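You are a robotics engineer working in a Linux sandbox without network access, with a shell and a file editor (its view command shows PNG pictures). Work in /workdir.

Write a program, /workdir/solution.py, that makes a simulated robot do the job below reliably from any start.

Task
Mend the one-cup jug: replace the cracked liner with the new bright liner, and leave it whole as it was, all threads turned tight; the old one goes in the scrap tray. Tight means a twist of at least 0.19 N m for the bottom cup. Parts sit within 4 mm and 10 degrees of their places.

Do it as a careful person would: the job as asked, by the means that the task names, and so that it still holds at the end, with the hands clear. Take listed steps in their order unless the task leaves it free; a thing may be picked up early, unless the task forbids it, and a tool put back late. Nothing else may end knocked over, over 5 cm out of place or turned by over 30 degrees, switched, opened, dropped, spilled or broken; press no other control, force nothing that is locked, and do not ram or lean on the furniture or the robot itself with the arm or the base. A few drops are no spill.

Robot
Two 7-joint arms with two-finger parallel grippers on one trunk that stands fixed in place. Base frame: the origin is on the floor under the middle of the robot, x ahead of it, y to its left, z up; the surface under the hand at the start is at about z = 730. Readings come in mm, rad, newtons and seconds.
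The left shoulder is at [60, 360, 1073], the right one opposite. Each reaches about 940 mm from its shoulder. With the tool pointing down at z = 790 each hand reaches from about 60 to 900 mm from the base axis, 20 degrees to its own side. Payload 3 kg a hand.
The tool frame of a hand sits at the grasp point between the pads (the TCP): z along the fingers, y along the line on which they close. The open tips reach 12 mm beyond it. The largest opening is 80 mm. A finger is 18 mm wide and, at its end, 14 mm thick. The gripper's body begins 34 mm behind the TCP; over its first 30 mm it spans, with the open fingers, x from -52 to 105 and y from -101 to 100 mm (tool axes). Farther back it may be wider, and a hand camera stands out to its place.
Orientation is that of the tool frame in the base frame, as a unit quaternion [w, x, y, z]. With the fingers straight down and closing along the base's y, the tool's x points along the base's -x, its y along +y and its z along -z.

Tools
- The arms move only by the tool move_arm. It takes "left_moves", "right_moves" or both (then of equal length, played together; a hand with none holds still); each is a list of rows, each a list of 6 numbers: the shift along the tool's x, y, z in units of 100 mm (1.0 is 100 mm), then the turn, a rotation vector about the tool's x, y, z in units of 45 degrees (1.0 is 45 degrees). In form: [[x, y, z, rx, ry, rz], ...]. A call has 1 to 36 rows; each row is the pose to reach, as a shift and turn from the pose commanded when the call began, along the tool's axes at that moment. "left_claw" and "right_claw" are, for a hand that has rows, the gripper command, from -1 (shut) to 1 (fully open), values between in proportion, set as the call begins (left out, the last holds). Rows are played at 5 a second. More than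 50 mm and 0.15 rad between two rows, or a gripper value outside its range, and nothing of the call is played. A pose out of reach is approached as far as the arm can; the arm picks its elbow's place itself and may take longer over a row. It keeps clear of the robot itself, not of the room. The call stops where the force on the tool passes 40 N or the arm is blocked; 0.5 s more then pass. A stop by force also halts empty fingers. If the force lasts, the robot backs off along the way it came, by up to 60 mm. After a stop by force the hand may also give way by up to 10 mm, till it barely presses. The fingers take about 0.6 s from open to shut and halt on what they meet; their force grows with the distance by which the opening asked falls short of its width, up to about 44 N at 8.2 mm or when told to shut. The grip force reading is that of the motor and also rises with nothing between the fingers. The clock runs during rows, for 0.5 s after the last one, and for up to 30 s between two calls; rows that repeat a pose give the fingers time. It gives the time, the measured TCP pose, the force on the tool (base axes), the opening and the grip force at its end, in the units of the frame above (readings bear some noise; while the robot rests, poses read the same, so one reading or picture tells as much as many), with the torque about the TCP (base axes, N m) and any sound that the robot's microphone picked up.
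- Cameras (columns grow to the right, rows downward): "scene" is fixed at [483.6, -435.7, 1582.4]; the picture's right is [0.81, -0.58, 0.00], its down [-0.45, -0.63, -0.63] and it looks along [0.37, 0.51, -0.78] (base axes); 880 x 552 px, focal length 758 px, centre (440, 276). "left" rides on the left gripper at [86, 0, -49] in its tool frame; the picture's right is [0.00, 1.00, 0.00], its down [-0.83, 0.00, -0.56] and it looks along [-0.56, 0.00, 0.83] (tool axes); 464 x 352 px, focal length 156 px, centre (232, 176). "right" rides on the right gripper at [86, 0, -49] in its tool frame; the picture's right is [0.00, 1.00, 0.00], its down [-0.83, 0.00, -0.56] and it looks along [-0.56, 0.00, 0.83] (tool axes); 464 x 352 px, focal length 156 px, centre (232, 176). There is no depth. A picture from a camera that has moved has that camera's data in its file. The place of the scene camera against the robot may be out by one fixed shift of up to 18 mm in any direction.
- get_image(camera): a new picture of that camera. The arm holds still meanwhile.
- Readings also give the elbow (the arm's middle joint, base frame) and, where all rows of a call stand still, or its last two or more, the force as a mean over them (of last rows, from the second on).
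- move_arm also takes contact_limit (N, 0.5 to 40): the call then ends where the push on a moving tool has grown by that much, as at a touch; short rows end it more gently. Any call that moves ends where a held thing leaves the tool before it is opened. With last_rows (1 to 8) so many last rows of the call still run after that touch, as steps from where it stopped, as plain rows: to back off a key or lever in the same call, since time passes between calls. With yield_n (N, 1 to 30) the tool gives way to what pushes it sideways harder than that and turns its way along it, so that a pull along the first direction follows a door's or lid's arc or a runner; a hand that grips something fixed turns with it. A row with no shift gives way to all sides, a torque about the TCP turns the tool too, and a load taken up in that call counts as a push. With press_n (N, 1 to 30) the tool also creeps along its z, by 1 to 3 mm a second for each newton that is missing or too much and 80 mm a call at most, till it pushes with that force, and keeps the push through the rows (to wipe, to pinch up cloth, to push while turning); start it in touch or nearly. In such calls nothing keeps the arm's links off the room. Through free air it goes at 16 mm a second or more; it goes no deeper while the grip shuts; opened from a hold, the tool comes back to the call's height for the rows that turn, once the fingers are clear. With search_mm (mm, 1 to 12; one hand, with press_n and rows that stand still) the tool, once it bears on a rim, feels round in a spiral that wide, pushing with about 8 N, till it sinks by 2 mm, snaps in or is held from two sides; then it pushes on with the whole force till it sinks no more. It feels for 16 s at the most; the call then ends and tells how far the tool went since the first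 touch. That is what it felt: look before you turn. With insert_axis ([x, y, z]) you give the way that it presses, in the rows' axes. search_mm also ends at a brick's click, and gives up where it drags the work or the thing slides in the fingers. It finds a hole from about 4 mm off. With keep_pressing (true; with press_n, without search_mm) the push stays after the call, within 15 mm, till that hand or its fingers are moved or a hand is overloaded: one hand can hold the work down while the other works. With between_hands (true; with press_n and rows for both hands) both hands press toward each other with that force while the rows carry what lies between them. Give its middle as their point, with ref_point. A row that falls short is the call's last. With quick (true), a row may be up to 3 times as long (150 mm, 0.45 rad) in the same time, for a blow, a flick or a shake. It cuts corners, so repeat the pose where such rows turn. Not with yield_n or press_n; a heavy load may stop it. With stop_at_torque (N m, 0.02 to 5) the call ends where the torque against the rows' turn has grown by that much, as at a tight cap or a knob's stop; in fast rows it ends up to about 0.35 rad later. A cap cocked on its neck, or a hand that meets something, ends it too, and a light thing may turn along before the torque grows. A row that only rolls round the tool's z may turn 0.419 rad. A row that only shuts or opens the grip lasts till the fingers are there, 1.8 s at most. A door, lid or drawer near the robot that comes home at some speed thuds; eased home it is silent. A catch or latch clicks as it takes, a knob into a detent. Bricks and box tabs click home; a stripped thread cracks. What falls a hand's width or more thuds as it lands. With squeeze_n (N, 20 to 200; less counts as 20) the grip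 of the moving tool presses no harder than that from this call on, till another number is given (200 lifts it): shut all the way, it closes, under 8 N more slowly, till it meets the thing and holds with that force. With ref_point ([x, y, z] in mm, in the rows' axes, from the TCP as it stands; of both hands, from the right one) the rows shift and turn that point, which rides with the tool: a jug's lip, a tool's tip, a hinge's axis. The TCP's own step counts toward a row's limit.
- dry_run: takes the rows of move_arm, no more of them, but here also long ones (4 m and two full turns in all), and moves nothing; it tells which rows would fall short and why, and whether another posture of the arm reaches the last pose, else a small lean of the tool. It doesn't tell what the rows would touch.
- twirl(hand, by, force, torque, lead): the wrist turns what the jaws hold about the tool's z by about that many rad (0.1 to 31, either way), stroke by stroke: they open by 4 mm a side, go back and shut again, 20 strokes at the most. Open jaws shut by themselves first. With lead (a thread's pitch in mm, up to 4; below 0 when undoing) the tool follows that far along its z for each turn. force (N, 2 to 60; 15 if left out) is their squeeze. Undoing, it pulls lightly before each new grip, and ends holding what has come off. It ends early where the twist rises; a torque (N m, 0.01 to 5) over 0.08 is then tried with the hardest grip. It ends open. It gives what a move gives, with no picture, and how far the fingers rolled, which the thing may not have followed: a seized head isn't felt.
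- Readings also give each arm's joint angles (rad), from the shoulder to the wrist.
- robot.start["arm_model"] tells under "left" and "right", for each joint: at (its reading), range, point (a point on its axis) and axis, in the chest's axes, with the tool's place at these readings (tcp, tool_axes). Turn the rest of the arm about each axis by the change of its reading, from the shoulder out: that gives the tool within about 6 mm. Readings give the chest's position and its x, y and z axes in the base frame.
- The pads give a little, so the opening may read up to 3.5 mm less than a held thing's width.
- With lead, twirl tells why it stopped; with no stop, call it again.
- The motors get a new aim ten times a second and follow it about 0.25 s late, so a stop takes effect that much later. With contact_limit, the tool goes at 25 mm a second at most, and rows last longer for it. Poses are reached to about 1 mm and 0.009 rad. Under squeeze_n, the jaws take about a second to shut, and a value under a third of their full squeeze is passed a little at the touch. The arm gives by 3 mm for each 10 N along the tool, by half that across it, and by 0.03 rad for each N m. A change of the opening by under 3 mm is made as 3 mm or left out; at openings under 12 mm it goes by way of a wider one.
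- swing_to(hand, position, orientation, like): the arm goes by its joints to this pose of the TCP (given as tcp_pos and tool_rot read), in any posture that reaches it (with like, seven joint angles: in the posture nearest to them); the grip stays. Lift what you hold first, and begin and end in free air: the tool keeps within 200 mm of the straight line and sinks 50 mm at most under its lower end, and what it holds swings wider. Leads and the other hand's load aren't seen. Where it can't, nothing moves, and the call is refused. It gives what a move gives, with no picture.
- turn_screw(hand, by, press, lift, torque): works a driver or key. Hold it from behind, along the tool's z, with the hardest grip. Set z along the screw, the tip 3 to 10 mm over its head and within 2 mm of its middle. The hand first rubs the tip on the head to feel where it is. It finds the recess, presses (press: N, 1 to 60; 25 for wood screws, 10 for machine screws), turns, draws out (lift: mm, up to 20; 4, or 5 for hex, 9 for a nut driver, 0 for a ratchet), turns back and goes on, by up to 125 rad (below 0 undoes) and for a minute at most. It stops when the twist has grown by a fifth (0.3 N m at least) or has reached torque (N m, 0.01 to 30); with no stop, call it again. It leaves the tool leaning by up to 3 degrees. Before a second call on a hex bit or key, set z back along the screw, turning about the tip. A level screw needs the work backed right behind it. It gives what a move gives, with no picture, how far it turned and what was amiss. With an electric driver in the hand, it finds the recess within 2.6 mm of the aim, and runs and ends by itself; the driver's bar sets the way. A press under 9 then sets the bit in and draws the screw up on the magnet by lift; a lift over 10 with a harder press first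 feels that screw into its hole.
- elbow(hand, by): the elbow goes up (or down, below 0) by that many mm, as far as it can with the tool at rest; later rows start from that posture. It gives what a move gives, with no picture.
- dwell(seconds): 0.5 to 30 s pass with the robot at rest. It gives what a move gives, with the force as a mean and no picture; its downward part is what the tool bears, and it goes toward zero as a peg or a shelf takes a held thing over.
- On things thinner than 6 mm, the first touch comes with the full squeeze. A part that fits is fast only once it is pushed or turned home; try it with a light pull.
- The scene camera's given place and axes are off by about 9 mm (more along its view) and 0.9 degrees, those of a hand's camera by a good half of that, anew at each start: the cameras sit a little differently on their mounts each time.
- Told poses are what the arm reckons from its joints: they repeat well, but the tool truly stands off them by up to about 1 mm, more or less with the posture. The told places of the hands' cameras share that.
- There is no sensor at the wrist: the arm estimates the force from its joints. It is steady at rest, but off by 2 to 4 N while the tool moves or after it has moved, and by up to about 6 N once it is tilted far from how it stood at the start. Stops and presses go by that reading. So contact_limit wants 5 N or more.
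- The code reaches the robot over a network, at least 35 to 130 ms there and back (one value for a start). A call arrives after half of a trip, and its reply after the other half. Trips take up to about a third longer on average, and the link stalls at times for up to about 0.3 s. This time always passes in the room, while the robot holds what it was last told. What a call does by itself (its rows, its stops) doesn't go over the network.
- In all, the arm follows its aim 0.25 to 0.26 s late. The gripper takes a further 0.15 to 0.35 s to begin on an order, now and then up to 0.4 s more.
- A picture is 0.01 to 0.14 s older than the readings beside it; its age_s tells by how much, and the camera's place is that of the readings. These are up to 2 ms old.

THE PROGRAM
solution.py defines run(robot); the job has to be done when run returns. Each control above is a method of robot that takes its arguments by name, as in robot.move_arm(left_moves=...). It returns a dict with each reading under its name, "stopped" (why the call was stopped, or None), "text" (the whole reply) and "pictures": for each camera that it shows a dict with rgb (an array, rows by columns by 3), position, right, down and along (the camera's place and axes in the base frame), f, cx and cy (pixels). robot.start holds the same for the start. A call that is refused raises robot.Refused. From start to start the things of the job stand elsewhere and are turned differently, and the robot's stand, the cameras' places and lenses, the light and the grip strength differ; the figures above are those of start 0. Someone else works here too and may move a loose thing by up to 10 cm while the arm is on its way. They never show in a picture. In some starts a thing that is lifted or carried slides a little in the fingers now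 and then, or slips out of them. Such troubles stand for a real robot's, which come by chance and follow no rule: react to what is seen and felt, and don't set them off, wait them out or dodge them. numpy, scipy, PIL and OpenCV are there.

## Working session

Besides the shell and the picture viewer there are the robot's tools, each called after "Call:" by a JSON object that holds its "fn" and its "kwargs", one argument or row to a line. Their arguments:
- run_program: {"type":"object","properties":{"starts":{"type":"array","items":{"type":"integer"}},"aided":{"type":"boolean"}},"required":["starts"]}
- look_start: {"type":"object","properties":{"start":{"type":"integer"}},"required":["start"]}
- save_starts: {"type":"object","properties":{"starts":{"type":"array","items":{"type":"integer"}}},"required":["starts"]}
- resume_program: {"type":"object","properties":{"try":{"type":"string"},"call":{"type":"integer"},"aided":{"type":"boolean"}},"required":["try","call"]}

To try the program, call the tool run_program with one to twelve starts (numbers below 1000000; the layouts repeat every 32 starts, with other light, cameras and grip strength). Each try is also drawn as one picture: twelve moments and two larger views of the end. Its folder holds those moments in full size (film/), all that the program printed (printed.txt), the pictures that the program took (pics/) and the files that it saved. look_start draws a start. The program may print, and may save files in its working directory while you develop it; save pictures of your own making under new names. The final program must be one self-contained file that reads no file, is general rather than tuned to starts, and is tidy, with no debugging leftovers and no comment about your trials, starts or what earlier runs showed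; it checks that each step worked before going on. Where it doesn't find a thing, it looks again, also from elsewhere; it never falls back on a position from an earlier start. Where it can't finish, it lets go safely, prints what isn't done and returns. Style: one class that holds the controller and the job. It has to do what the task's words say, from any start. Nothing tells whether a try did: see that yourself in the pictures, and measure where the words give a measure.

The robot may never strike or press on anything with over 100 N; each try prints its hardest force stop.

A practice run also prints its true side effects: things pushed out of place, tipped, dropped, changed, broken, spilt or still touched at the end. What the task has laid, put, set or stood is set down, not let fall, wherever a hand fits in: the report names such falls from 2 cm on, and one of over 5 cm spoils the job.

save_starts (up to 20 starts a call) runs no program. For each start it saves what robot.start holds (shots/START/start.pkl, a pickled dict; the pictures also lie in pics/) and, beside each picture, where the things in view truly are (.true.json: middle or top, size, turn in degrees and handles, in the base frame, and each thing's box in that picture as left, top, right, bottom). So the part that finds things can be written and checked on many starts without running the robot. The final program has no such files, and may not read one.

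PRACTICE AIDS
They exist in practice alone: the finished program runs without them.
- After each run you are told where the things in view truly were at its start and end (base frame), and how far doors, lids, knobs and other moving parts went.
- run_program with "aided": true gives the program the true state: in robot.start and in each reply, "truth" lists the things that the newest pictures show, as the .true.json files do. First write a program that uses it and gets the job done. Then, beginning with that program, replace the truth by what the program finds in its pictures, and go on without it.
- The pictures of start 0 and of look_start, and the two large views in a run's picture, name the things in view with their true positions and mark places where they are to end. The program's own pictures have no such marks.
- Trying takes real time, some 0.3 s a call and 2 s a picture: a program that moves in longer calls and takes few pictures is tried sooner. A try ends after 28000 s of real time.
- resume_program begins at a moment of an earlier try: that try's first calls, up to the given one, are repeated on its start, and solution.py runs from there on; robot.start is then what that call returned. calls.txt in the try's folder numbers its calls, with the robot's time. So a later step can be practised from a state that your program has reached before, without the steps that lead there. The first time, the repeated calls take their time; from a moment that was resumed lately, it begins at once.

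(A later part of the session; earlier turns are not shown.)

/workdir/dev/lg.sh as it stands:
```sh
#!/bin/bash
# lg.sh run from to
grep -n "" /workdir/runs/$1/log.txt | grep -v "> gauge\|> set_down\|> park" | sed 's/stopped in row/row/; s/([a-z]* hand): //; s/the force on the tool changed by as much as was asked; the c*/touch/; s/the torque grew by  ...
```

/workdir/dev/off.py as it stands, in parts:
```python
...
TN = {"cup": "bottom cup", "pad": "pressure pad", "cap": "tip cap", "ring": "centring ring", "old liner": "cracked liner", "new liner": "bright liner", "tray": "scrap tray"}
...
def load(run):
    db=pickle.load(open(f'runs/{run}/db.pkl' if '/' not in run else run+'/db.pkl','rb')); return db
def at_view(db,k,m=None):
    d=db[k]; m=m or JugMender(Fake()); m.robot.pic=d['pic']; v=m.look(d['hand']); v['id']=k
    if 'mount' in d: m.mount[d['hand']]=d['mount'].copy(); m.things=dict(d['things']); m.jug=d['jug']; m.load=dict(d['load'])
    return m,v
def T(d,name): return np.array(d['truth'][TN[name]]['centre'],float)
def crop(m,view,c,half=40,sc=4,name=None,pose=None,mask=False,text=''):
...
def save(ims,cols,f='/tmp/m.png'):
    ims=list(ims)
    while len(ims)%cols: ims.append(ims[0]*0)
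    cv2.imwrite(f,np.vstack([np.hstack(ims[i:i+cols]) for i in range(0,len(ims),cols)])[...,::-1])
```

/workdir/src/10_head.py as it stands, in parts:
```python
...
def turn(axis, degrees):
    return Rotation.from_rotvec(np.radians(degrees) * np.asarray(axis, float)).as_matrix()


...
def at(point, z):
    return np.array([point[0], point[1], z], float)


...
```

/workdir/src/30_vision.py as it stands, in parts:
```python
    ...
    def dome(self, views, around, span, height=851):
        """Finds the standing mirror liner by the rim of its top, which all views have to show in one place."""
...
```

```bash
cd /workdir; cat > dev/dl.sh <<'EOF'
#!/bin/bash
# dl.sh run count [pattern] : log after the drop
n=$(grep -n "${3:-DROP}" /workdir/runs/$1/log.txt | head -1 | cut -d: -f1)
/workdir/dev/lg.sh $1 $n 99999 | grep -v "> locate\|> recover\|> assemble\|> scrap\|> refit\|> seat \|! assemble\|! refit\|! scrap\|! take_off" | sed 's/^\([0-9]*\): *[0-9.]* \(# *[0-9]*\) *-\?[0-9.]* *-\?[0-9.]*/\1 \2/' | head -$2
EOF
chmod +x dev/dl.sh; for r in 24 26 12; do dev/dl.sh 045_start$r 16; echo; done; dev/dl.sh 045_start27 14;  grep -c identify runs/045_start27/log.txt
```

```text
81 #135 DROP ('old liner', 'scrap', 'right') [530.9 -68.9 991.1]
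85 #145 identify old liner [28, 29] q 0.84 [ 615.3 -126. 753.5] axis [ 0.8 -0.6 0. ] err [ 4.3 -1. -0.5] tt 90
86 #149 identify old liner [30, 31] q 0.92 [ 612.7 -126.4 753.5] axis [ 0.8 -0.5 0. ] err [ 1.7 -1.4 -0.5] tt 90
88 #154 identify tray [32, 33] q 0.87 [ 612.4 -281.3 747.5] axis [0. 0. 1.] err [1.4 0.7 0.5] tt 0
90 #159 identify new liner [34, 35] q 0.54 [768.9 167.3 799. ] axis [0. 0. 1.] err [-1.1 -0.7 0. ] tt 0
92 #163 identify cup [36, 37] q 0.90 [558.4 39.5 764.2] axis [0. 0. 1.] err [ 0.4 -0.5 0.2] tt 0
94 #167 identify pad [38, 39] q 0.90 [618.4 114.1 738. ] axis [0. 0. 1.] err [ 0.4 -0.9 0. ] tt 0
96 #171 identify cap [40, 41] q 0.94 [468.6 39.7 736. ] axis [0. 0. 1.] err [ 0.6 -0.3 0. ] tt 0
98 #171 > pick old liner right
99 #171 plan_grip right old liner
100 #171 plan_grip left old liner
101 #171 ! pick old liner right ('no hand can get at the old liner')
105 #175 identify old liner [42, 43] q 0.90 [ 613. -126.6 753.5] axis [ 0.8 -0.5 0. ] err [ 2. -1.6 -0.5] tt 90
107 #180 identify tray [44, 45] q 0.88 [ 612.6 -281.5 747.5] axis [0. 0. 1.] err [1.6 0.5 0.5] tt 0
109 #185 identify new liner [46, 47] q 0.55 [769.2 167.4 799. ] axis [0. 0. 1.] err [-0.8 -0.6 0. ] tt 0
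111 #189 identify cup [48, 49] q 0.89 [558.6 39.3 764.2] axis [0. 0. 1.] err [ 0.6 -0.7 0.2] tt 0

120 #180 DROP ('cap', 'assemble', 'left') [633.1 77.5 919.1]
121 #183 ! seat left ('the cap slipped out of the fingers')
126 #187 identify cap [37, 38] q 0.88 [632. 76.4 737. ] axis [0.6 0.8 0. ] err [-0. -0.6 1. ] tt 0
128 #192 identify tray [39, 40] q 0.84 [ 673. -174.5 747.5] axis [0. 0. 1.] err [3. 0.5 0.5] tt 0
130 #197 identify cup [41, 42] q 0.95 [558.4 88.8 764.2] axis [0. 0. 1.] err [-0.6 -0.2 0.2] tt 0
132 #201 identify pad [43, 44] q 0.88 [617.8 164.1 738. ] axis [0. 0. 1.] err [-0.2 -0.9 0. ] tt 0
134 #203 fit ring [45] q 0.68 [709.4 29.9 867.5] moved [ 1.3 -0.4 0. ] err [ 0.4 -0.1 -0.5] tt 0 
135 #203 confirm left ring True
136 #203 seated ring True
138 #203 > pick cap
139 #203 plan_grip left cap
140 #203 plan_grip right cap
141 #203 ! pick cap ('no hand can get at the cap')
146 #207 identify cap [46, 47] q 0.90 [631.8 76.6 737. ] axis [0.6 0.8 0. ] err [-0.2 -0.4 1. ] tt 0
148 #212 identify tray [48, 49] q 0.86 [ 673. -174.5 747.5] axis [0. 0. 1.] err [3. 0.5 0.5] tt 0
150 #217 identify cup [50, 51] q 0.95 [558.6 88.9 764.2] axis [0. 0. 1.] err [-0.4 -0.1 0.2] tt 0

67 #111 DROP ('cap', 'take_off', 'left') [567.2 128.3 919.3]
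68 #114 ! park left ('the cap slipped out of the fingers')
72 #118 identify cap [26, 27] q 0.93 [566.9 129.2 736. ] axis [0. 0. 1.] err [-1.1 0.2 0. ] tt 0
74 #123 identify tray [28, 29] q 0.84 [ 618.3 -154.5 747.5] axis [0. 0. 1.] err [-1.7 1.5 0.5] tt 0
76 #128 identify new liner [30, 31] q 0.65 [862.5 -8.9 799. ] axis [0. 0. 1.] err [ 1.5 -0.9 0. ] tt 0
78 #132 identify cup [32, 33] q 0.90 [607.6 140.6 764.2] axis [0. 0. 1.] err [-1.4 0.6 0.2] tt 0
80 #136 identify pad [34, 35] q 0.91 [667.2 216.1 738. ] axis [0. 0. 1.] err [-0.8 0.1 0. ] tt 0
81 #136 > take_off cap
83 #136 > pick old liner left
84 #137 plan_grip left old liner (([757.6, 80.3, 887.2]), ([ 0., -0., 0.]))
85 #139 confirm left old liner True
86 #141 feel left [758.2, 79.8, 887.2] above 0.0
87 #142 grip left old liner [758.1, 79.9, 887.2] w 43.3
88 #142 > hand_over
89 #149 grip right old liner [519.7, -39.3, 989.8] w 46.0
90 #153 plan_scrapping right (([ 618.3, -154.5, 758. ]), ([ 0. , 0. , 109.1]))

51 # 88 DROP ('pad', 'take_off', 'left') [666.8 132.9 932.8]
52 # 91 ! park left ('the pad slipped out of the fingers')
56 # 95 identify pad [20, 21] q 0.17 [955.7 142.7 964.4] axis [-0.6 -0. -0.8] err [249.7 13.7 72.4] tt 0 (stale)
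57 # 99 identify pad [22, 23] q 0.27 [956.7 145.4 963.8] axis [0.5 0.1 0.8] err [250.7 16.4 71.8] tt 0 (stale)
58 #103 identify pad [24, 25] q 0.26 [1061.3 104.7 928.4] axis [ 0.8 -0.2 0.6] err [355.3 -24.3 36.4] tt 0 (stale)
59 #107 identify pad [26, 27] q 0.00 [0. 0. 0.] axis [0. 0. 1.] err [-706. -129. -892.] tt 0 (stale)
60 #111 identify pad [28, 29] q 0.00 [0. 0. 0.] axis [0. 0. 1.] err [-706. -129. -892.] tt 0 (stale)
61 #115 identify pad [30, 31] q 0.00 [0. 0. 0.] axis [0. 0. 1.] err [-706. -129. -892.] tt 0 (stale)
62 #119 identify pad [32, 33] q 0.00 [0. 0. 0.] axis [0. 0. 1.] err [-706. -129. -892.] tt 0 (stale)
63 #123 identify pad [34, 35] q 0.00 [0. 0. 0.] axis [0. 0. 1.] err [-706. -129. -892.] tt 0 (stale)
64 #127 identify pad [36, 37] q 0.00 [0. 0. 0.] axis [0. 0. 1.] err [-706. -129. -892.] tt 0 (stale)
65 #131 identify pad [38, 39] q 0.00 [0. 0. 0.] axis [0. 0. 1.] err [-706. -129. -892.] tt 0 (stale)
66 #135 identify pad [40, 41] q 0.00 [0. 0. 0.] axis [0. 0. 1.] err [-706. -129. -892.] tt 0 (stale)
67 #139 identify pad [42, 43] q 0.00 [0. 0. 0.] axis [0. 0. 1.] err [-706. -129. -892.] tt 0 (stale)
25
```

```bash
cd /workdir; python3 - <<'EOF'
import pickle
from PIL import Image
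import numpy as np
ims=[]
for r in (24,26,27,0,5,12):
    im=Image.open(f'runs/045_start{r}/film.png'); ims.append(np.array(im.convert('RGB'))[600:1000,0:640])
Image.fromarray(np.vstack([np.hstack(ims[i:i+2]) for i in (0,2,4)])).save('/tmp/m.png')
EOF
```

```text
(no output)
```

View /tmp/m.png

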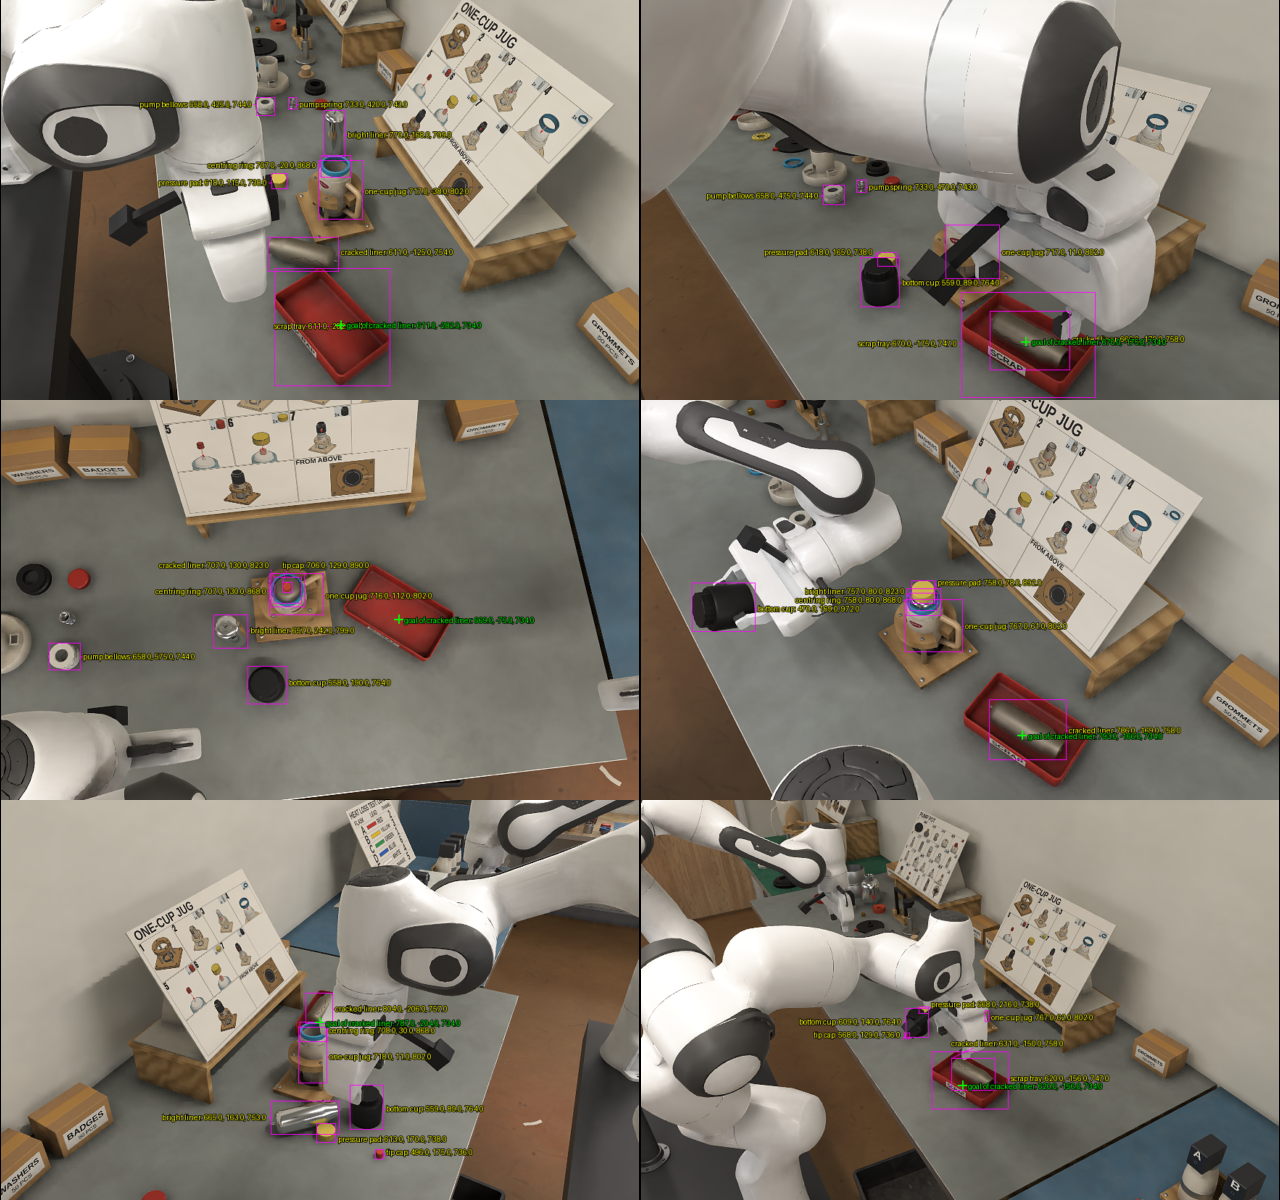

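```bash
cd /workdir; dev/dl.sh 045_start12 36 "> refit new" | grep -v "identify \(cup\|pad\|cap\|tray\)"; echo; dev/dl.sh 045_start0 36; echo; dev/dl.sh 045_start14 60 | grep -v "identify \(new\|pad\|cap\|tray\)" | head -8; grep -n "refit cup" -A16 runs/045_start14/log.txt | cut -c1-150 | sed 's/  */ /g'
```

```text
104 #171 identify new liner [41, 42] q 0.63 [862.8 -9.1 799. ] axis [0. 0. 1.] err [ 1.8 -1.1 0. ] tt 0
105 #171 > pick new liner
106 #172 plan_grip left new liner (([859.2, -8.1, 862.2]), ([ -7.2, -27. , -15. ]))
107 #175 ! confirm left new liner ('the new liner is not where it was')
108 #175 ! pick new liner ('the new liner is not where it was')
117 #190 identify new liner [48, 49] q 0.65 [862.7 -8.9 799. ] axis [0. 0. 1.] err [ 1.7 -0.9 0. ] tt 0
123 #200 fit ring [54] q 0.90 [757.8 80.4 867.5] moved [0.2 0.1 0. ] err [ 0.8 -0.6 -0.5] tt 0 
124 #200 confirm left ring True
125 #200 seated ring True
128 #204 identify new liner [55, 56] q 0.64 [863.2 -8.6 799. ] axis [0. 0. 1.] err [ 2.2 -0.6 0. ] tt 0
129 #204 > pick new liner
130 #205 plan_grip left new liner (([859.6, -7.6, 862.2]), ([ -7.2, -27. , -15. ]))
131 #208 ! confirm left new liner ('the new liner is not where it was')
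132 #208 ! pick new liner ('the new liner is not where it was')
141 #223 identify new liner [62, 63] q 0.65 [863.3 -8.8 799. ] axis [0. 0. 1.] err [ 2.3 -0.8 0. ] tt 0
147 #233 fit ring [68] q 0.91 [757.6 80.4 867.5] moved [0. 0.1 0. ] err [ 0.6 -0.6 -0.5] tt 0 
148 #233 confirm left ring True
149 #233 seated ring True
152 #237 identify new liner [69, 70] q 0.65 [863.8 -8.9 799. ] axis [0. 0. 1.] err [ 2.8 -0.9 0. ] tt 0
153 #237 > pick new liner
154 #238 plan_grip left new liner (([860.2, -7.9, 862.2]), ([ -7.2, -27. , -15. ]))
155 #241 confirm left new liner True
156 #243 feel left [858.7, -8.2, 861.7] above -0.5
157 #244 grip left new liner [858.9, -8.6, 863.0] w 44.1
159 #245 plan_seating left (([754. , 80.4, 890. ]), ([ 0., -28., 0.]))
161 #249 plan_seating left (([754. , 80.4, 890. ]), ([ 0., -28., 0.]))
162 #250 feel left [754.3, 79.9, 1029.9] above -0.1
163 #251 feel left [754.2, 80.6, 915.3] above 0.3

157 #216 DROP ('cup', 'assemble', 'left') [691.2 90.8 960.5]
158 #219 ! seat left ('the cup slipped out of the fingers')
163 #223 identify cup [43, 44] q 0.12 [959.5 280.1 892.8] axis [ 0.1 0.1 -1. ] err [494.5 156.1 128.8] tt 180
164 #227 identify cup [45, 46] q 0.09 [965. 264.1 900. ] axis [-0.5 -0.3 0.8] err [500. 140.1 136. ] tt 180
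165 #231 identify cup [47, 48] q 0.05 [947.3 415.1 905.6] axis [-0.9 -0.4 -0.1] err [482.3 291.1 141.6] tt 180
166 #235 identify cup [49, 50] q 0.57 [459.5 124.5 768.8] axis [-0.1 0. -1. ] err [-5.5 0.5 4.8] tt 180
168 #240 identify tray [51, 52] q 0.73 [ 792.3 -165.7 747.5] axis [0. 0. 1.] err [-0.7 0.3 0.5] tt 0
170 #243 fit pad [53] q 0.73 [758.8 78.3 892. ] moved [ 1.1 -1.7 0. ] err [0.8 0.3 0. ] tt 0 
171 #243 confirm left pad True
172 #243 seated pad True
174 #243 > pick cup
175 #244 plan_grip left cup (([453.3, 122.8, 784. ]), ([ 8.3, -30.9, 15. ]))
176 #247 identify cup [49, 50, 54] q 0.56 [463.3 123.7 764.2] axis [ 0. 0. -1.] err [-1.7 -0.3 0.2] tt 180
177 #247 confirm left cup True
178 #249 feel left [457.7, 121.7, 779.9] above 0.5
179 #250 grip left cup [457.7, 121.7, 780.0] w 65.4
181 #251 plan_parking left (([593.5, 155. , 773.2]), ([ 0., 58., 0.]))
183 #254 fit cup [55] q 0.26 [578.1 154.8 983.5] moved [0. 0. 7.8] err [ 0.1 -0.2 8.5] tt 91 
184 #255 plan_parking left (([593.4, 200. , 761.7]), ([ 0., 58., 0.]))
186 #257 fit cup [56] q 0.26 [577.4 200.5 955.1] moved [0. 0. 0.] err [-0.6 -0.5 9.1] tt 90 
187 #258 plan_parking left (([548.4, 170. , 761.7]), ([ 0., 58., 0.]))
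189 #260 fit cup [57] q 0.27 [532.3 170. 954.2] moved [ 0. 0. -0.5] err [0.3 0. 8.2] tt 90 
190 #261 plan_parking left (([608.4, 245. , 762.2]), ([ 0., 58., 0.]))
192 #263 fit cup [58] q 0.24 [592.9 245. 956.2] moved [0. 0. 1.] err [-0.1 -0. 9.2] tt 90 
193 #264 plan_parking left (([563.4, 230. , 761.2]), ([ 0., 58., 0.]))
195 #266 fit cup [59] q 0.23 [547.2 229.9 955.4] moved [0. 0. 0.1] err [-0.8 -0.1 9.4] tt 90 
196 #267 plan_parking left (([518.4, 140. , 761.1]), ([ 0., 58., 0.]))
198 #269 fit cup [60] q 0.26 [503.3 140.2 953.9] moved [ 0. 0. -0.8] err [0.3 0.2 8.9] tt 90 
199 #270 plan_parking left (([561.3, 132.8, 761.9]), ([-29. , 50.2, 30. ]))
201 #272 fit cup [61] q 0.27 [548.1 125.3 955.9] moved [ 0. 0. -0.3] err [0.1 0.3 7.9] tt 90 
202 #273 plan_parking left (([651.3, 237.8, 762.1]), ([-29. , 50.2, 30. ]))
204 #275 fit cup [62] q 0.22 [637.4 228.7 955.9] moved [0. 0. 1.2] err [-0.6 -0.3 9.9] tt 90 
205 #275 ! park left ('there is no room to set the cup down')
210 #276 plan_parking left (([605.2, 177.2, 768.6]), ([-37. , 64.1, 30. ]))
212 #279 fit cup [63] q 0.30 [593.1 170.1 958.3] moved [ 0. 0. -9.3] err [ 2.1 1.1 -0.7] tt 74 
213 #280 plan_parking left (([560.4, 147.2, 779.4]), ([-43. , 74.5, 30. ]))

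37 # 76 DROP ('cup', 'take_off', 'left') [692. 106. 961.]
38 # 79 ! park left ('the cup slipped out of the fingers')
42 # 83 identify cup [20, 21] q 0.18 [1013.6 -82.1 841.3] axis [ 1. -0. -0.3] err [ 593.6 -264.1 78.3] tt 90
43 # 87 identify cup [22, 23] q 0.11 [971.9 270.4 884.2] axis [ 0. 0. -1.] err [551.9 88.4 121.2] tt 90
44 # 91 identify cup [24, 25] q 0.00 [0. 0. 0.] axis [0. 0. 1.] err [-420. -182. -763.] tt 90
45 # 95 identify cup [26, 27] q 0.37 [963.7 184.3 763. ] axis [ 0.3 -0.9 0. ] err [543.7 2.3 0. ] tt 90
46 # 99 identify cup [28, 29] q 0.14 [948.1 120.3 887.7] axis [-0.3 -0.4 0.9] err [528.1 -61.7 124.7] tt 90
47 #103 identify cup [30, 31] q 0.24 [424.9 183.7 764.2] axis [0. 0. 1.] err [4.9 1.7 1.2] tt 90
162: 373.5 #260 0.2 0.7 > refit cup
163- 373.5 #260 0.2 0.7 > pick cup
164- 373.5 #261 0.2 0.7 plan_grip left cup (array([429.8, 180.6, 766.5]), array([ 6.8, 59.6, -6.5]))
165- 379.1 #265 -0.0 0.7 identify cup [42, 43, 69] q 0.56 [418.5 181.5 763. ] axis [ 1. -0.1 0. ] err [-1.5 -0.5 0. ] truetilt 90
166- 379.1 #265 -0.0 0.7 confirm left cup True
167- 383.8 #267 -0.0 0.7 feel left [429.9, 179.4, 766.9] above 0.4
168- 385.9 #268 -0.0 0.7 grip left cup [429.9, 179.3, 767.0] w 65.0
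169- 385.9 #268 -0.0 0.7 > park left
170- 385.9 #269 -0.0 0.7 plan_parking left (array([603.4, 140.3, 776.6]), array([ 0., -30., 0.]))
171- 392.4 #271 0.0 0.7 > gauge left
172- 392.4 #272 0.0 0.7 fit cup [70] q 0.39 [607.7 140.8 974. ] moved [0. 0. 3.9] err [-0.3 -0.2 2. ] truetilt 1 
173- 392.4 #273 0.0 0.7 plan_parking left (array([603.4, 95.2, 772.7]), array([ 0., -30., 0.]))
174- 394.0 #274 0.1 0.7 > gauge left
175- 394.0 #275 0.1 0.7 fit cup [71] q 0.37 [607.6 95.2 955.9] moved [0. 0. 0.4] err [-0.4 0.2 1.9] truetilt 0 
176- 394.0 #275 0.1 0.7 > set_down left
177- 399.4 #277 0.3 0.7 stop left [603.7, 94.8, 774.2] stopped in row 10 (left hand): the force on the tool changed by as much as was ask
178- 399.4 #277 0.3 0.7 feel left [603.7, 94.8, 774.2] above 5.9
```

```bash
cd /workdir; python3 - <<'EOF'
from PIL import Image
import numpy as np,glob
F=sorted(glob.glob('runs/045_start27/film/*.png')); print(F)
ims=[np.array(Image.open(f).convert('RGB').resize((660,414))) for f in F[6:10]]
Image.fromarray(np.vstack([np.hstack(ims[i:i+2]) for i in (0,2)])).save('/tmp/m.png')
import pickle
db=pickle.load(open('runs/045_start27/db.pkl','rb'))
print([(k,d['truth']['pressure pad']['centre']) for k,d in enumerate(db) if 'pressure pad' in d['seen']])
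EOF
```

```text
['runs/045_start27/film/00_0s.png', 'runs/045_start27/film/01_17s.png', 'runs/045_start27/film/02_36s.png', 'runs/045_start27/film/03_55s.png', 'runs/045_start27/film/04_75s.png', 'runs/045_start27/film/05_91s.png', 'runs/045_start27/film/06_110s.png', 'runs/045_start27/film/07_130s.png', 'runs/045_start27/film/08_158s.png', 'runs/045_start27/film/09_188s.png', 'runs/045_start27/film/10_221s.png', 'runs/045_start27/film/11_249s.png']
[(17, [706.0, 129.0, 892.0]), (19, [706.0, 129.0, 892.0])]
```

View /tmp/m.png

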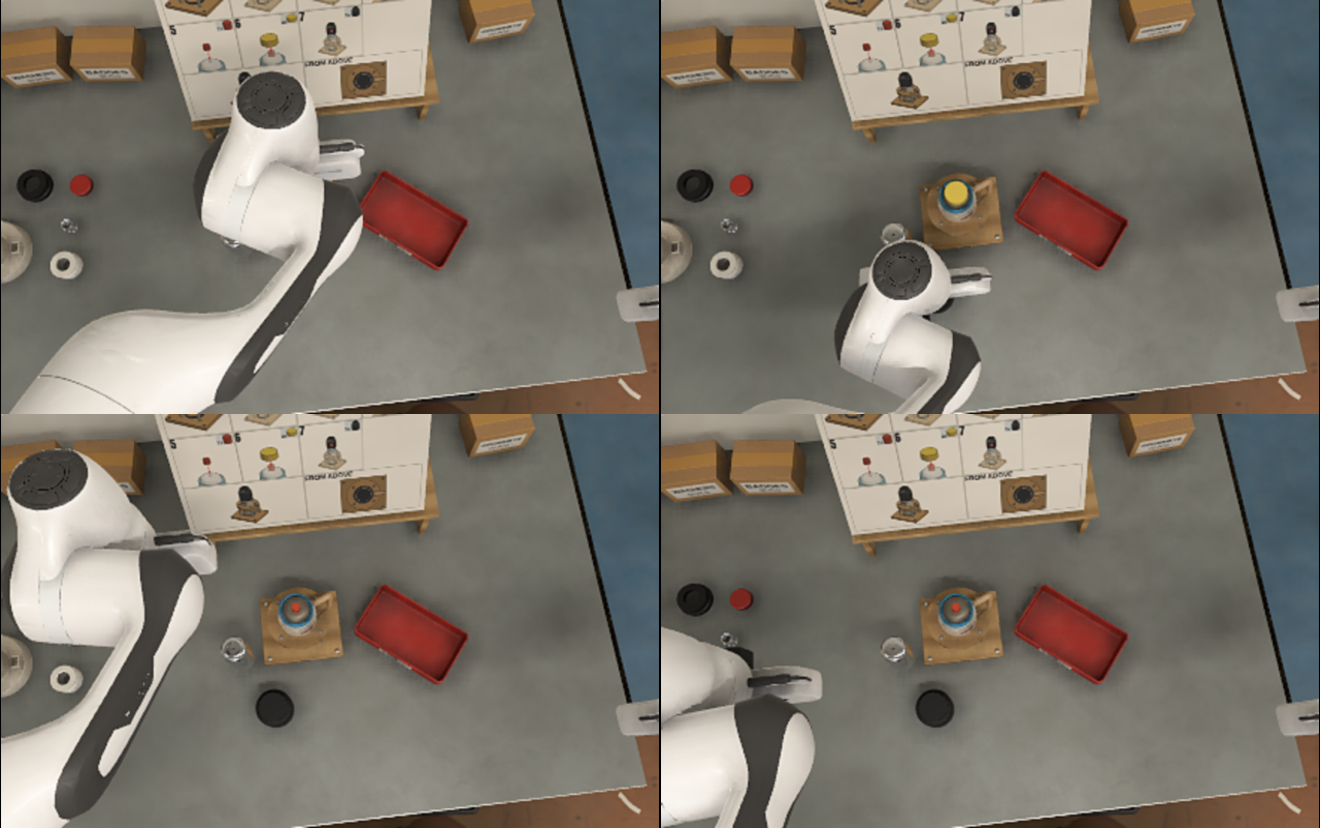

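```bash
cd /workdir; cat > dev/t8.py <<'EOF'
exec(open('dev/off.py').read())
ims=[]
for r in sorted(glob.glob('runs/03[56]_*')+glob.glob('runs/04[245]_*')):
    db=load(r)
    for k,d in enumerate(db):
        if d['tag'].endswith('confirm left new liner') and 'pick' in d['tag'] and d['truth']['bright liner']['tilt']<5:
            m,v=at_view(db,k); c=m.things['new liner'][0]; lean=np.degrees(np.arccos(-d['pose'][1][2,2]))
            s=f"{r[5:]} {k} lean {lean:.0f} z {d['pose'][0][2]:.0f}"
            for h in (851,853,855,857):
                q,p,_=m.dome([v],c,14,height=h); s+=f" | {q:.2f} {(p-T(d,'new liner'))[:2].round(1)}"
            q=m.dome([v],c,14,height=855)[0]
            if lean>5 or q<0.5: print(s, (c-T(d,'new liner'))[:2].round(1)); ims.append(crop(m,v,at(c,850),half=55,sc=3,text=r[5:]))
save(ims,4)
EOF
python3 dev/t8.py
```

```text
036_start12 53 lean 32 z 898 | 0.55 [-2.4 -0.9] | 0.53 [-1.9 -0.9] | 0.51 [-0.9 -0.9] | 0.49 [-0.9 -0.9] [ 2.1 -0.9]
036_start14 31 lean 12 z 897 | 0.64 [ 8.4 -1.1] | 0.63 [ 4.9 -0.6] | 0.60 [1.9 0.4] | 0.56 [-1.1  0.9] [-0.1  0.9]
036_start16 37 lean 20 z 899 | 0.48 [8.8 0.8] | 0.50 [3.8 0.8] | 0.53 [-0.7  1.3] | 0.54 [-3.7  1.3] [2.3 1.3]
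036_start28 43 lean 8 z 898 | 0.66 [6.3 0.4] | 0.65 [3.3 0.4] | 0.64 [0.3 0.4] | 0.62 [-2.2  0.9] [1.3 0.4]
042_start19 31 lean 8 z 898 | 0.61 [ 5.7 -0.5] | 0.61 [ 3.2 -0.5] | 0.57 [-0.3 -0.5] | 0.55 [-3.3  0.5] [ 0.7 -1.5]
042_start25 33 lean 8 z 899 | 0.64 [ 5.4 -2.4] | 0.63 [ 2.9 -1.9] | 0.61 [ 0.4 -0.4] | 0.60 [-3.1  0.1] [ 0.4 -1.4]
042_start28 33 lean 8 z 898 | 0.65 [6.8 0.1] | 0.65 [3.8 0.6] | 0.64 [0.8 0.6] | 0.62 [-1.2  1.1] [1.8 0.1]
045_start12 43 lean 28 z 899 | 0.34 [ 8.8 -4.1] | 0.36 [ 3.3 -2.1] | 0.38 [-5.2 -0.1] | 0.38 [-10.2   1.9] [ 1.8 -1.1]
045_start12 57 lean 28 z 898 | 0.33 [ 9.7 -4.1] | 0.37 [ 6.2 -2.6] | 0.37 [-6.3  0.4] | 0.35 [-10.8   1.4] [ 2.2 -0.6]
045_start12 71 lean 28 z 899 | 0.37 [11.8 -4.9] | 0.40 [ 6.3 -2.9] | 0.41 [ 1.3 -1.9] | 0.39 [-5.2  0.1] [ 2.8 -0.9]
045_start14 59 lean 12 z 898 | 0.65 [ 8.8 -1.5] | 0.63 [ 5.3 -0.5] | 0.62 [2.3 0. ] | 0.58 [-1.2  1.5] [-0.2  0.5]/workdir/dev/t8.py:7: RuntimeWarning: invalid value encountered in arccos
  m,v=at_view(db,k); c=m.things['new liner'][0]; lean=np.degrees(np.arccos(-d['pose'][1][2,2]))
```

View /tmp/m.png

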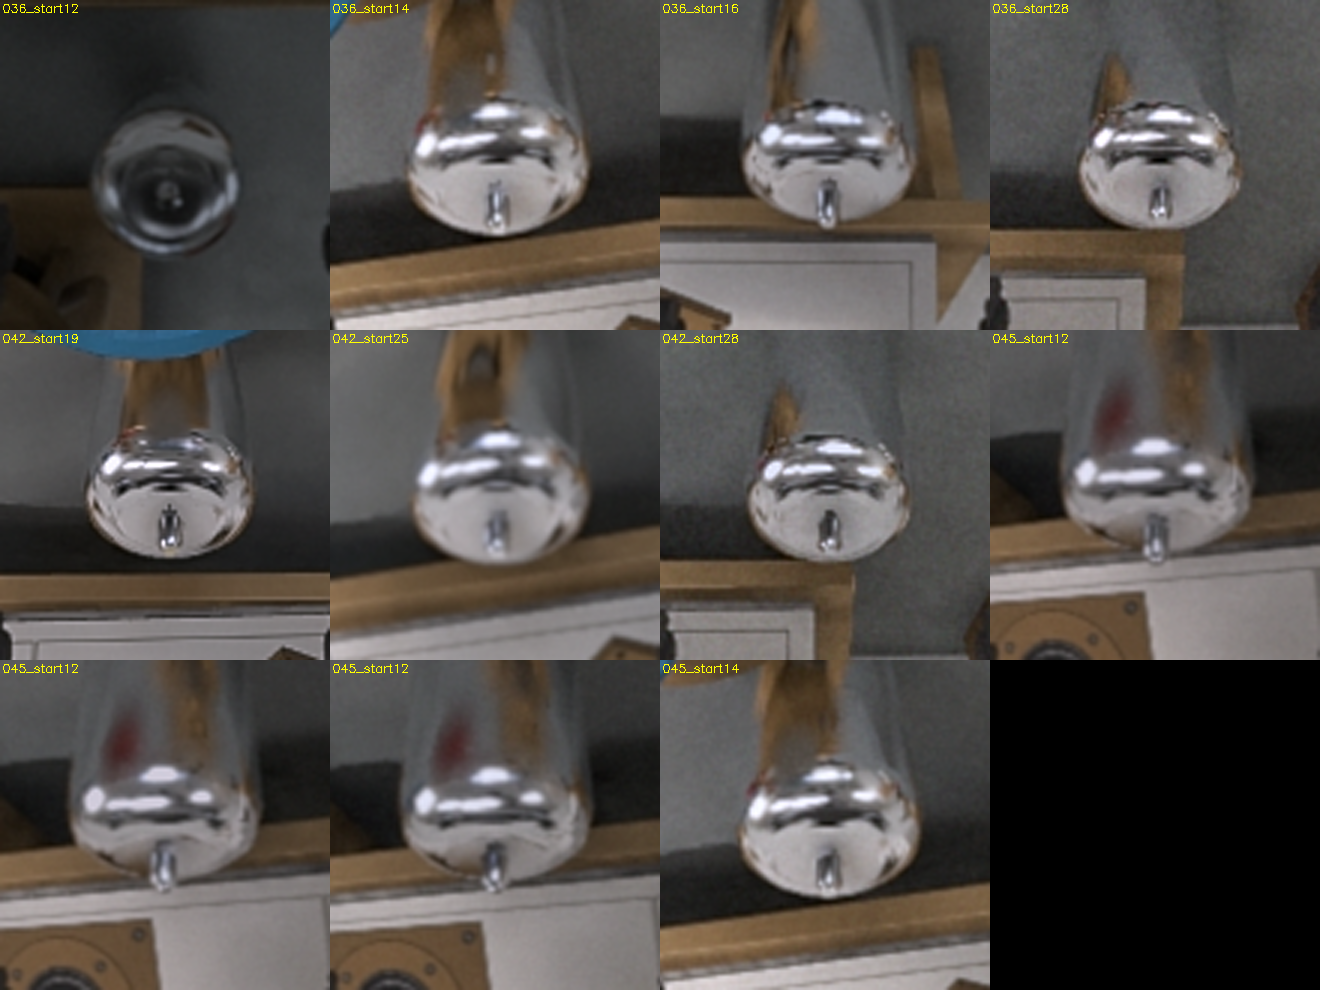

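```bash
cd /workdir; dev/dl.sh 045_start5 400 | grep "new liner\|fell" | grep -v "> pick\|! pick" | head -30 | cut -c1-130; python3 - <<'EOF'
import pickle
db=pickle.load(open('runs/045_start5/db.pkl','rb'))
print([(k,d['truth']['bright liner']['centre'],d['truth']['bright liner']['yaw']) for k,d in enumerate(db) if 'bright liner' in d['seen'] and d['truth']['bright liner']['tilt']>45][:8])
EOF
```

```text
104 #164 DROP ('new liner', 'assemble', 'left') [ 714.1 64.6 1019.5]
105 #167 ! seat left ('the new liner slipped out of the fingers')
109 #169 ! confirm left new liner ('the new liner is not where it was')
110 #169 seated new liner False
112 #173 identify new liner [36, 37] q 0.21 [ 733.7 -166.3 799. ] axis [0. 0. 1.] err [ 68.7 -329.3 46. ] tt 90
113 #177 identify new liner [38, 39] q 0.19 [ 730.2 -147.3 799. ] axis [0. 0. 1.] err [ 65.2 -310.3 46. ] tt 90
114 #181 identify new liner [40, 41] q 0.24 [ 726.8 -198.5 799. ] axis [0. 0. 1.] err [ 61.8 -361.5 46. ] tt 90
115 #185 identify new liner [42, 43] q 0.26 [540.6 93.5 799. ] axis [0. 0. 1.] err [-124.4 -69.5 46. ] tt 90
116 #189 identify new liner [44, 45] q 0.44 [541.4 57.3 799. ] axis [0. 0. 1.] err [-123.6 -105.7 46. ] tt 90
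117 #193 identify new liner [46, 47] q 0.18 [ 686.5 -154.5 799. ] axis [0. 0. 1.] err [ 21.5 -317.5 46. ] tt 90
118 #197 identify new liner [48, 49] q 0.23 [652.6 416.2 799. ] axis [0. 0. 1.] err [-12.4 253.2 46. ] tt 90
119 #201 identify new liner [50, 51] q 0.39 [531.9 140.3 799. ] axis [0. 0. 1.] err [-133.1 -22.7 46. ] tt 90
120 #206 identify new liner [52, 53] q 0.00 [0. 0. 0.] axis [0. 0. 1.] err [-665. -163. -753.] tt 90
121 #210 identify new liner [54, 55] q 0.10 [886.3 139.4 917.8] axis [0.3 0.3 0.9] err [221.3 -23.6 164.8] tt 90
122 #215 identify new liner [56, 57] q 0.33 [929.2 146. 909. ] axis [-0.7 -0.7 0.1] err [264.2 -17. 156. ] tt 90
123 #219 identify new liner [58, 59] q 0.01 [589.6 13.7 799. ] axis [0. 0. 1.] err [ -75.4 -149.3 46. ] tt 90
124 #223 identify new liner [60, 61] q 0.04 [661.3 415.2 799. ] axis [0. 0. 1.] err [ -3.7 252.2 46. ] tt 90
125 #227 identify new liner [62, 63] q 0.26 [844.3 152.5 907.1] axis [-0.8 0.6 -0.3] err [179.3 -10.5 154.1] tt 90
126 #231 identify new liner [64, 65] q 0.41 [542.3 144.4 799. ] axis [0. 0. 1.] err [-122.7 -18.6 46. ] tt 90
127 #235 identify new liner [66, 67] q 0.43 [533.3 108.4 799. ] axis [0. 0. 1.] err [-131.7 -54.6 46. ] tt 90
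142 #259 identify new liner [77, 78] q 0.30 [532.2 99.7 799. ] axis [0. 0. 1.] err [-132.8 -63.3 46. ] tt 90
143 #263 identify new liner [79, 80] q 0.23 [539.2 93.5 799. ] axis [0. 0. 1.] err [-125.8 -69.5 46. ] tt 90
144 #267 identify new liner [81, 82] q 0.39 [532.7 140. 799. ] axis [0. 0. 1.] err [-132.3 -23. 46. ] tt 90
145 #271 identify new liner [83, 84] q 0.24 [515.6 94.1 799. ] axis [0. 0. 1.] err [-149.4 -68.9 46. ] tt 90
146 #275 identify new liner [85, 86] q 0.20 [ 730.7 -149. 799. ] axis [0. 0. 1.] err [ 65.7 -312. 46. ] tt 90
147 #279 identify new liner [87, 88] q 0.44 [541.4 57.3 799. ] axis [0. 0. 1.] err [-123.6 -105.7 46. ] tt 90
148 #283 identify new liner [89, 90] q 0.24 [540.5 88.8 799. ] axis [0. 0. 1.] err [-124.5 -74.2 46. ] tt 90
149 #287 identify new liner [91, 92] q 0.27 [773.5 181.7 926.7] axis [-0.8 0.1 0.6] err [108.5 18.7 173.7] tt 90
150 #291 identify new liner [93, 94] q 0.26 [653.4 415.4 799. ] axis [0. 0. 1.] err [-11.6 252.4 46. ] tt 90
151 #295 identify new liner [95, 96] q 0.23 [860.7 -0.9 921.2] axis [-0.2 1. 0.1] err [ 195.7 -163.9 168.2] tt 90
[(35, [665.0, 163.0, 753.0], 135.0), (36, [665.0, 163.0, 753.0], 135.0), (37, [665.0, 163.0, 753.0], 135.0), (38, [665.0, 163.0, 753.0], 135.0), (39, [665.0, 163.0, 753.0], 135.0), (40, [665.0, 163.0, 753.0], 135.0), (41, [665.0, 163.0, 753.0], 135.0), (42, [665.0, 163.0, 753.0], 135.0)]
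```

```bash
cd /workdir; cat > dev/t9.py <<'EOF'
exec(open('dev/off.py').read())
def streak(rgb,n=7):
    disc=cv2.getStructuringElement(cv2.MORPH_ELLIPSE,(n,n)); g=rgb.min(axis=2)
    a=cv2.morphologyEx(g,cv2.MORPH_CLOSE,disc)-cv2.morphologyEx(g,cv2.MORPH_OPEN,disc)
    return cv2.morphologyEx(a,cv2.MORPH_CLOSE,disc)
ims=[]
for run,K in (('045_start5',(36,38,42,43,50,51,64,65)),('028_start1',(7,8,9,10))):
    db=load(run)
    for k in K:
        m,v=at_view(db,k); t=db[k]['truth']['bright liner']; c=np.array(t['centre'],float); R=turn(Z,t['yaw']+ (90 if 0 else 0))@turn(Y,90)
        a=streak(v['rgb'])
        ims.append(crop(m,v,c,half=60,sc=3,name='new liner',mask=a>0.45,text=f'{k} {t["yaw"]}'))
save(ims,4)
EOF
python3 dev/t9.py
```

```text
(no output)
```

View /tmp/m.png

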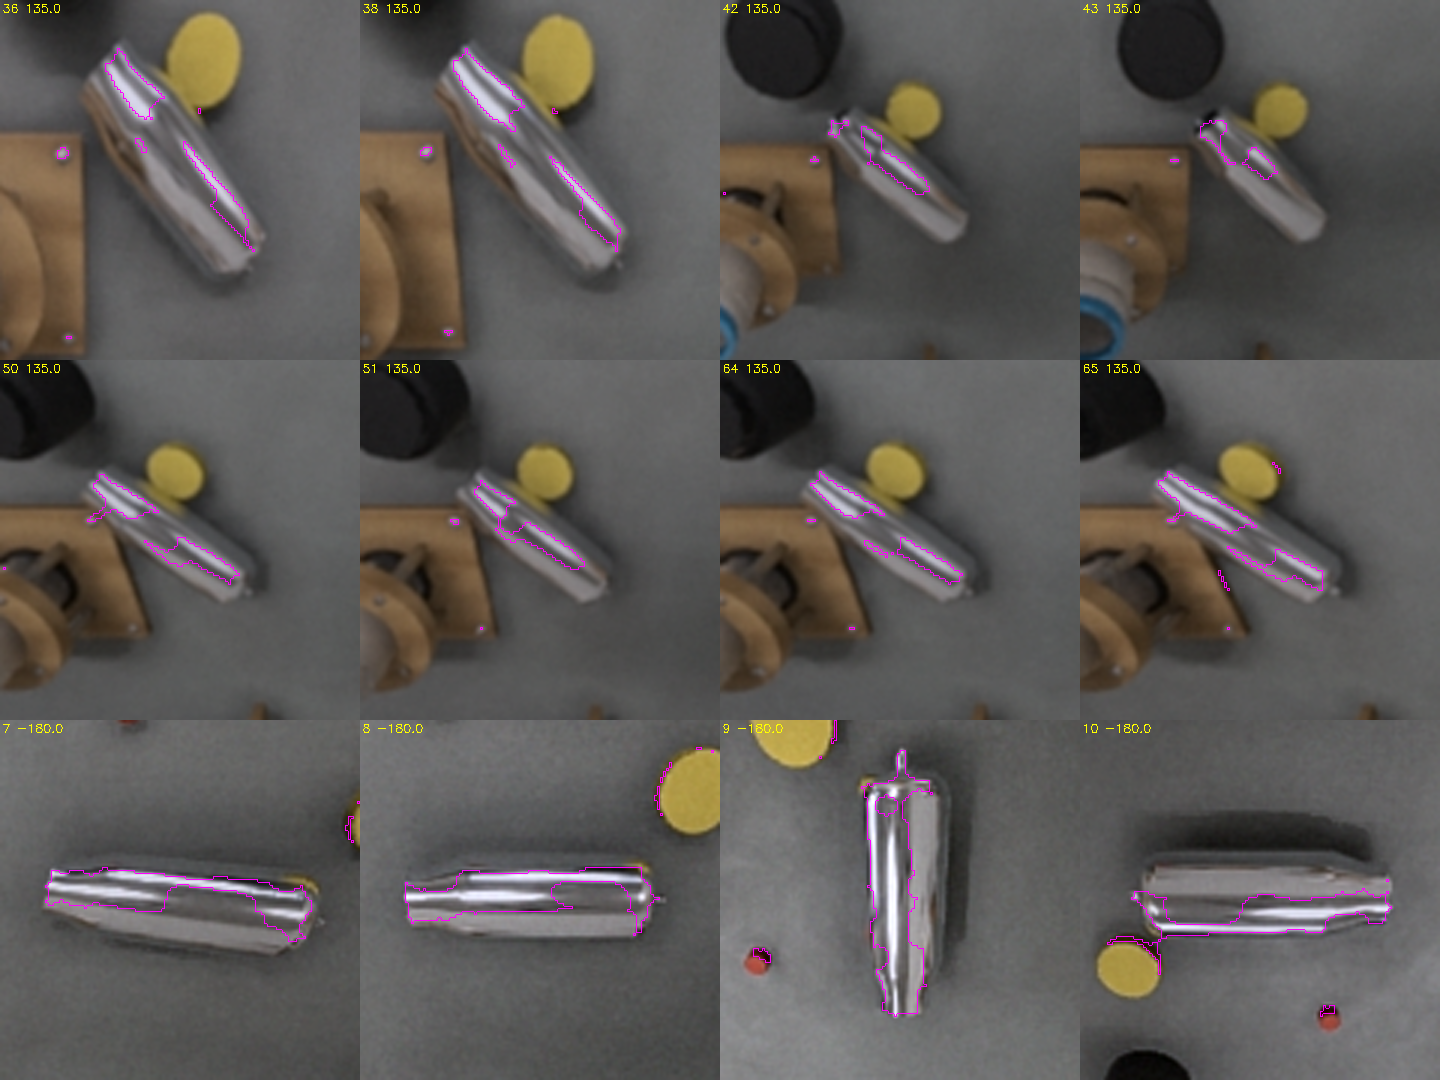

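```bash
cd /workdir; cat > dev/t10.py <<'EOF'
exec(open('dev/off.py').read())
rows={}
for r in sorted(glob.glob('runs/03[256]_*')+glob.glob('runs/04[245]_*')):
    db=load(r); s=''
    for k,d in enumerate(db):
        for h,(n,off,tr) in d['load'].items():
            if h==d['hand'] and TN[n] in d['seen'] and ('gauge' in d['tag'] or 'confirm right tray' in d['tag']):
                p,R=d['pose']; e=(T(d,n)-p)@R-off
                if abs(e).max()>2.6: s+=f" {n}{e.round(0)}t{d['truth'][TN[n]]['tilt']}"
    if s: rows.setdefault(int(r.split('start')[1]),[]).append(r[5:8]+s)
for k in sorted(rows): print(k, ' || '.join(rows[k])[:300])
EOF
python3 dev/t10.py
```

```text
0 045 cup[-8.  1.  4.]t90 cup[-7. -0.  5.]t90 cup[-7. -0.  4.]t90 cup[-8.  0.  4.]t90 cup[-8. -0.  5.]t90 cup[-7. -0.  4.]t90 cup[-8. -0.  4.]t90 cup[-8.  0.  5.]t74 cup[1. 0. 3.]t62 cup[0. 0. 3.]t64 cup[ 1. -0.  3.]t62 cup[0. 0. 3.]t62 cup[1. 0. 3.]t62 cup[ 1. -1.  3.]t62
31 042 old liner[3. 0. 2.]t88 || 044 pad[-0.  0.  3.]t0
```

```bash
cd /workdir; grep -h -A1 "> gauge" runs/036_start12/log.txt runs/036_start0/log.txt runs/042_start30/log.txt | grep fit | cut -c1-140| sed 's/  */ /g' | awk 'NR==4||NR==7||NR==12||NR==18'; cat > dev/t10.py <<'EOF'
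exec(open('dev/off.py').read())
E={}
for r in sorted(glob.glob('runs/03[256]_*')+glob.glob('runs/04[24]_*')):
    db=load(r); s=''
    for k,d in enumerate(db):
        for h,(n,off,tr) in d['load'].items():
            if h==d['hand'] and ('gauge' in d['tag'] or 'confirm right tray' in d['tag']):
                p,R=d['pose']; e=(T(d,n)-p)@R-off
                E.setdefault((n,TN[n] in d['seen']),[]).append(e)
for k,v in E.items(): print(k,len(v),np.min(v,0),np.mean(v,0),np.max(v,0))
EOF
python3 dev/t10.py
```

```text
 373.5 #242 0.5 0.7 fit cap [58] q 0.44 [757.2 80. 905.4] moved [ 0. 0. -6.3] err [ 0.2 0. -6.6] truetilt 0 
 122.1 # 77 -0.1 -0.1 fit cup [20] q 0.43 [577.5 109.7 953.4] moved [ 0. 0. -1.6] err [-0.5 -0.3 -1.6] truetilt 0 
 335.9 #215 0.2 1.0 fit cup [42] q 0.31 [757.5 80.6 952. ] moved [ 0. 0. -3.6] err [-0.5 0.6 -4. ] truetilt 0 
 336.3 #224 0.1 1.0 fit cup [44] q 0.30 [707.8 130.5 953. ] moved [ 0. 0. -2.7] err [-0.2 -0.5 -3. ] truetilt 0 
('cup', True) 71 [-1.86 -1.2  -1.8 ] [-0.32 -0.02 -0.08] [1.58 0.81 0.8 ]
('pad', True) 73 [-1.37 -1.19 -1.2 ] [ 0.47 -0.06 -0.11] [2.  1.6 3.3]
('cap', True) 73 [-1.55 -1.   -1.81] [ 0.35  0.02 -0.3 ] [2.29 1.23 0.9 ]
('old liner', True) 39 [-1.63 -0.92 -2.58] [ 0.24 -0.01 -0.1 ] [2.78 0.7  2.5 ]
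('new liner', True) 36 [-1.99 -1.08 -0.9 ] [-0.45 -0.12 -0.04] [1.93 0.9  1.7 ]
```

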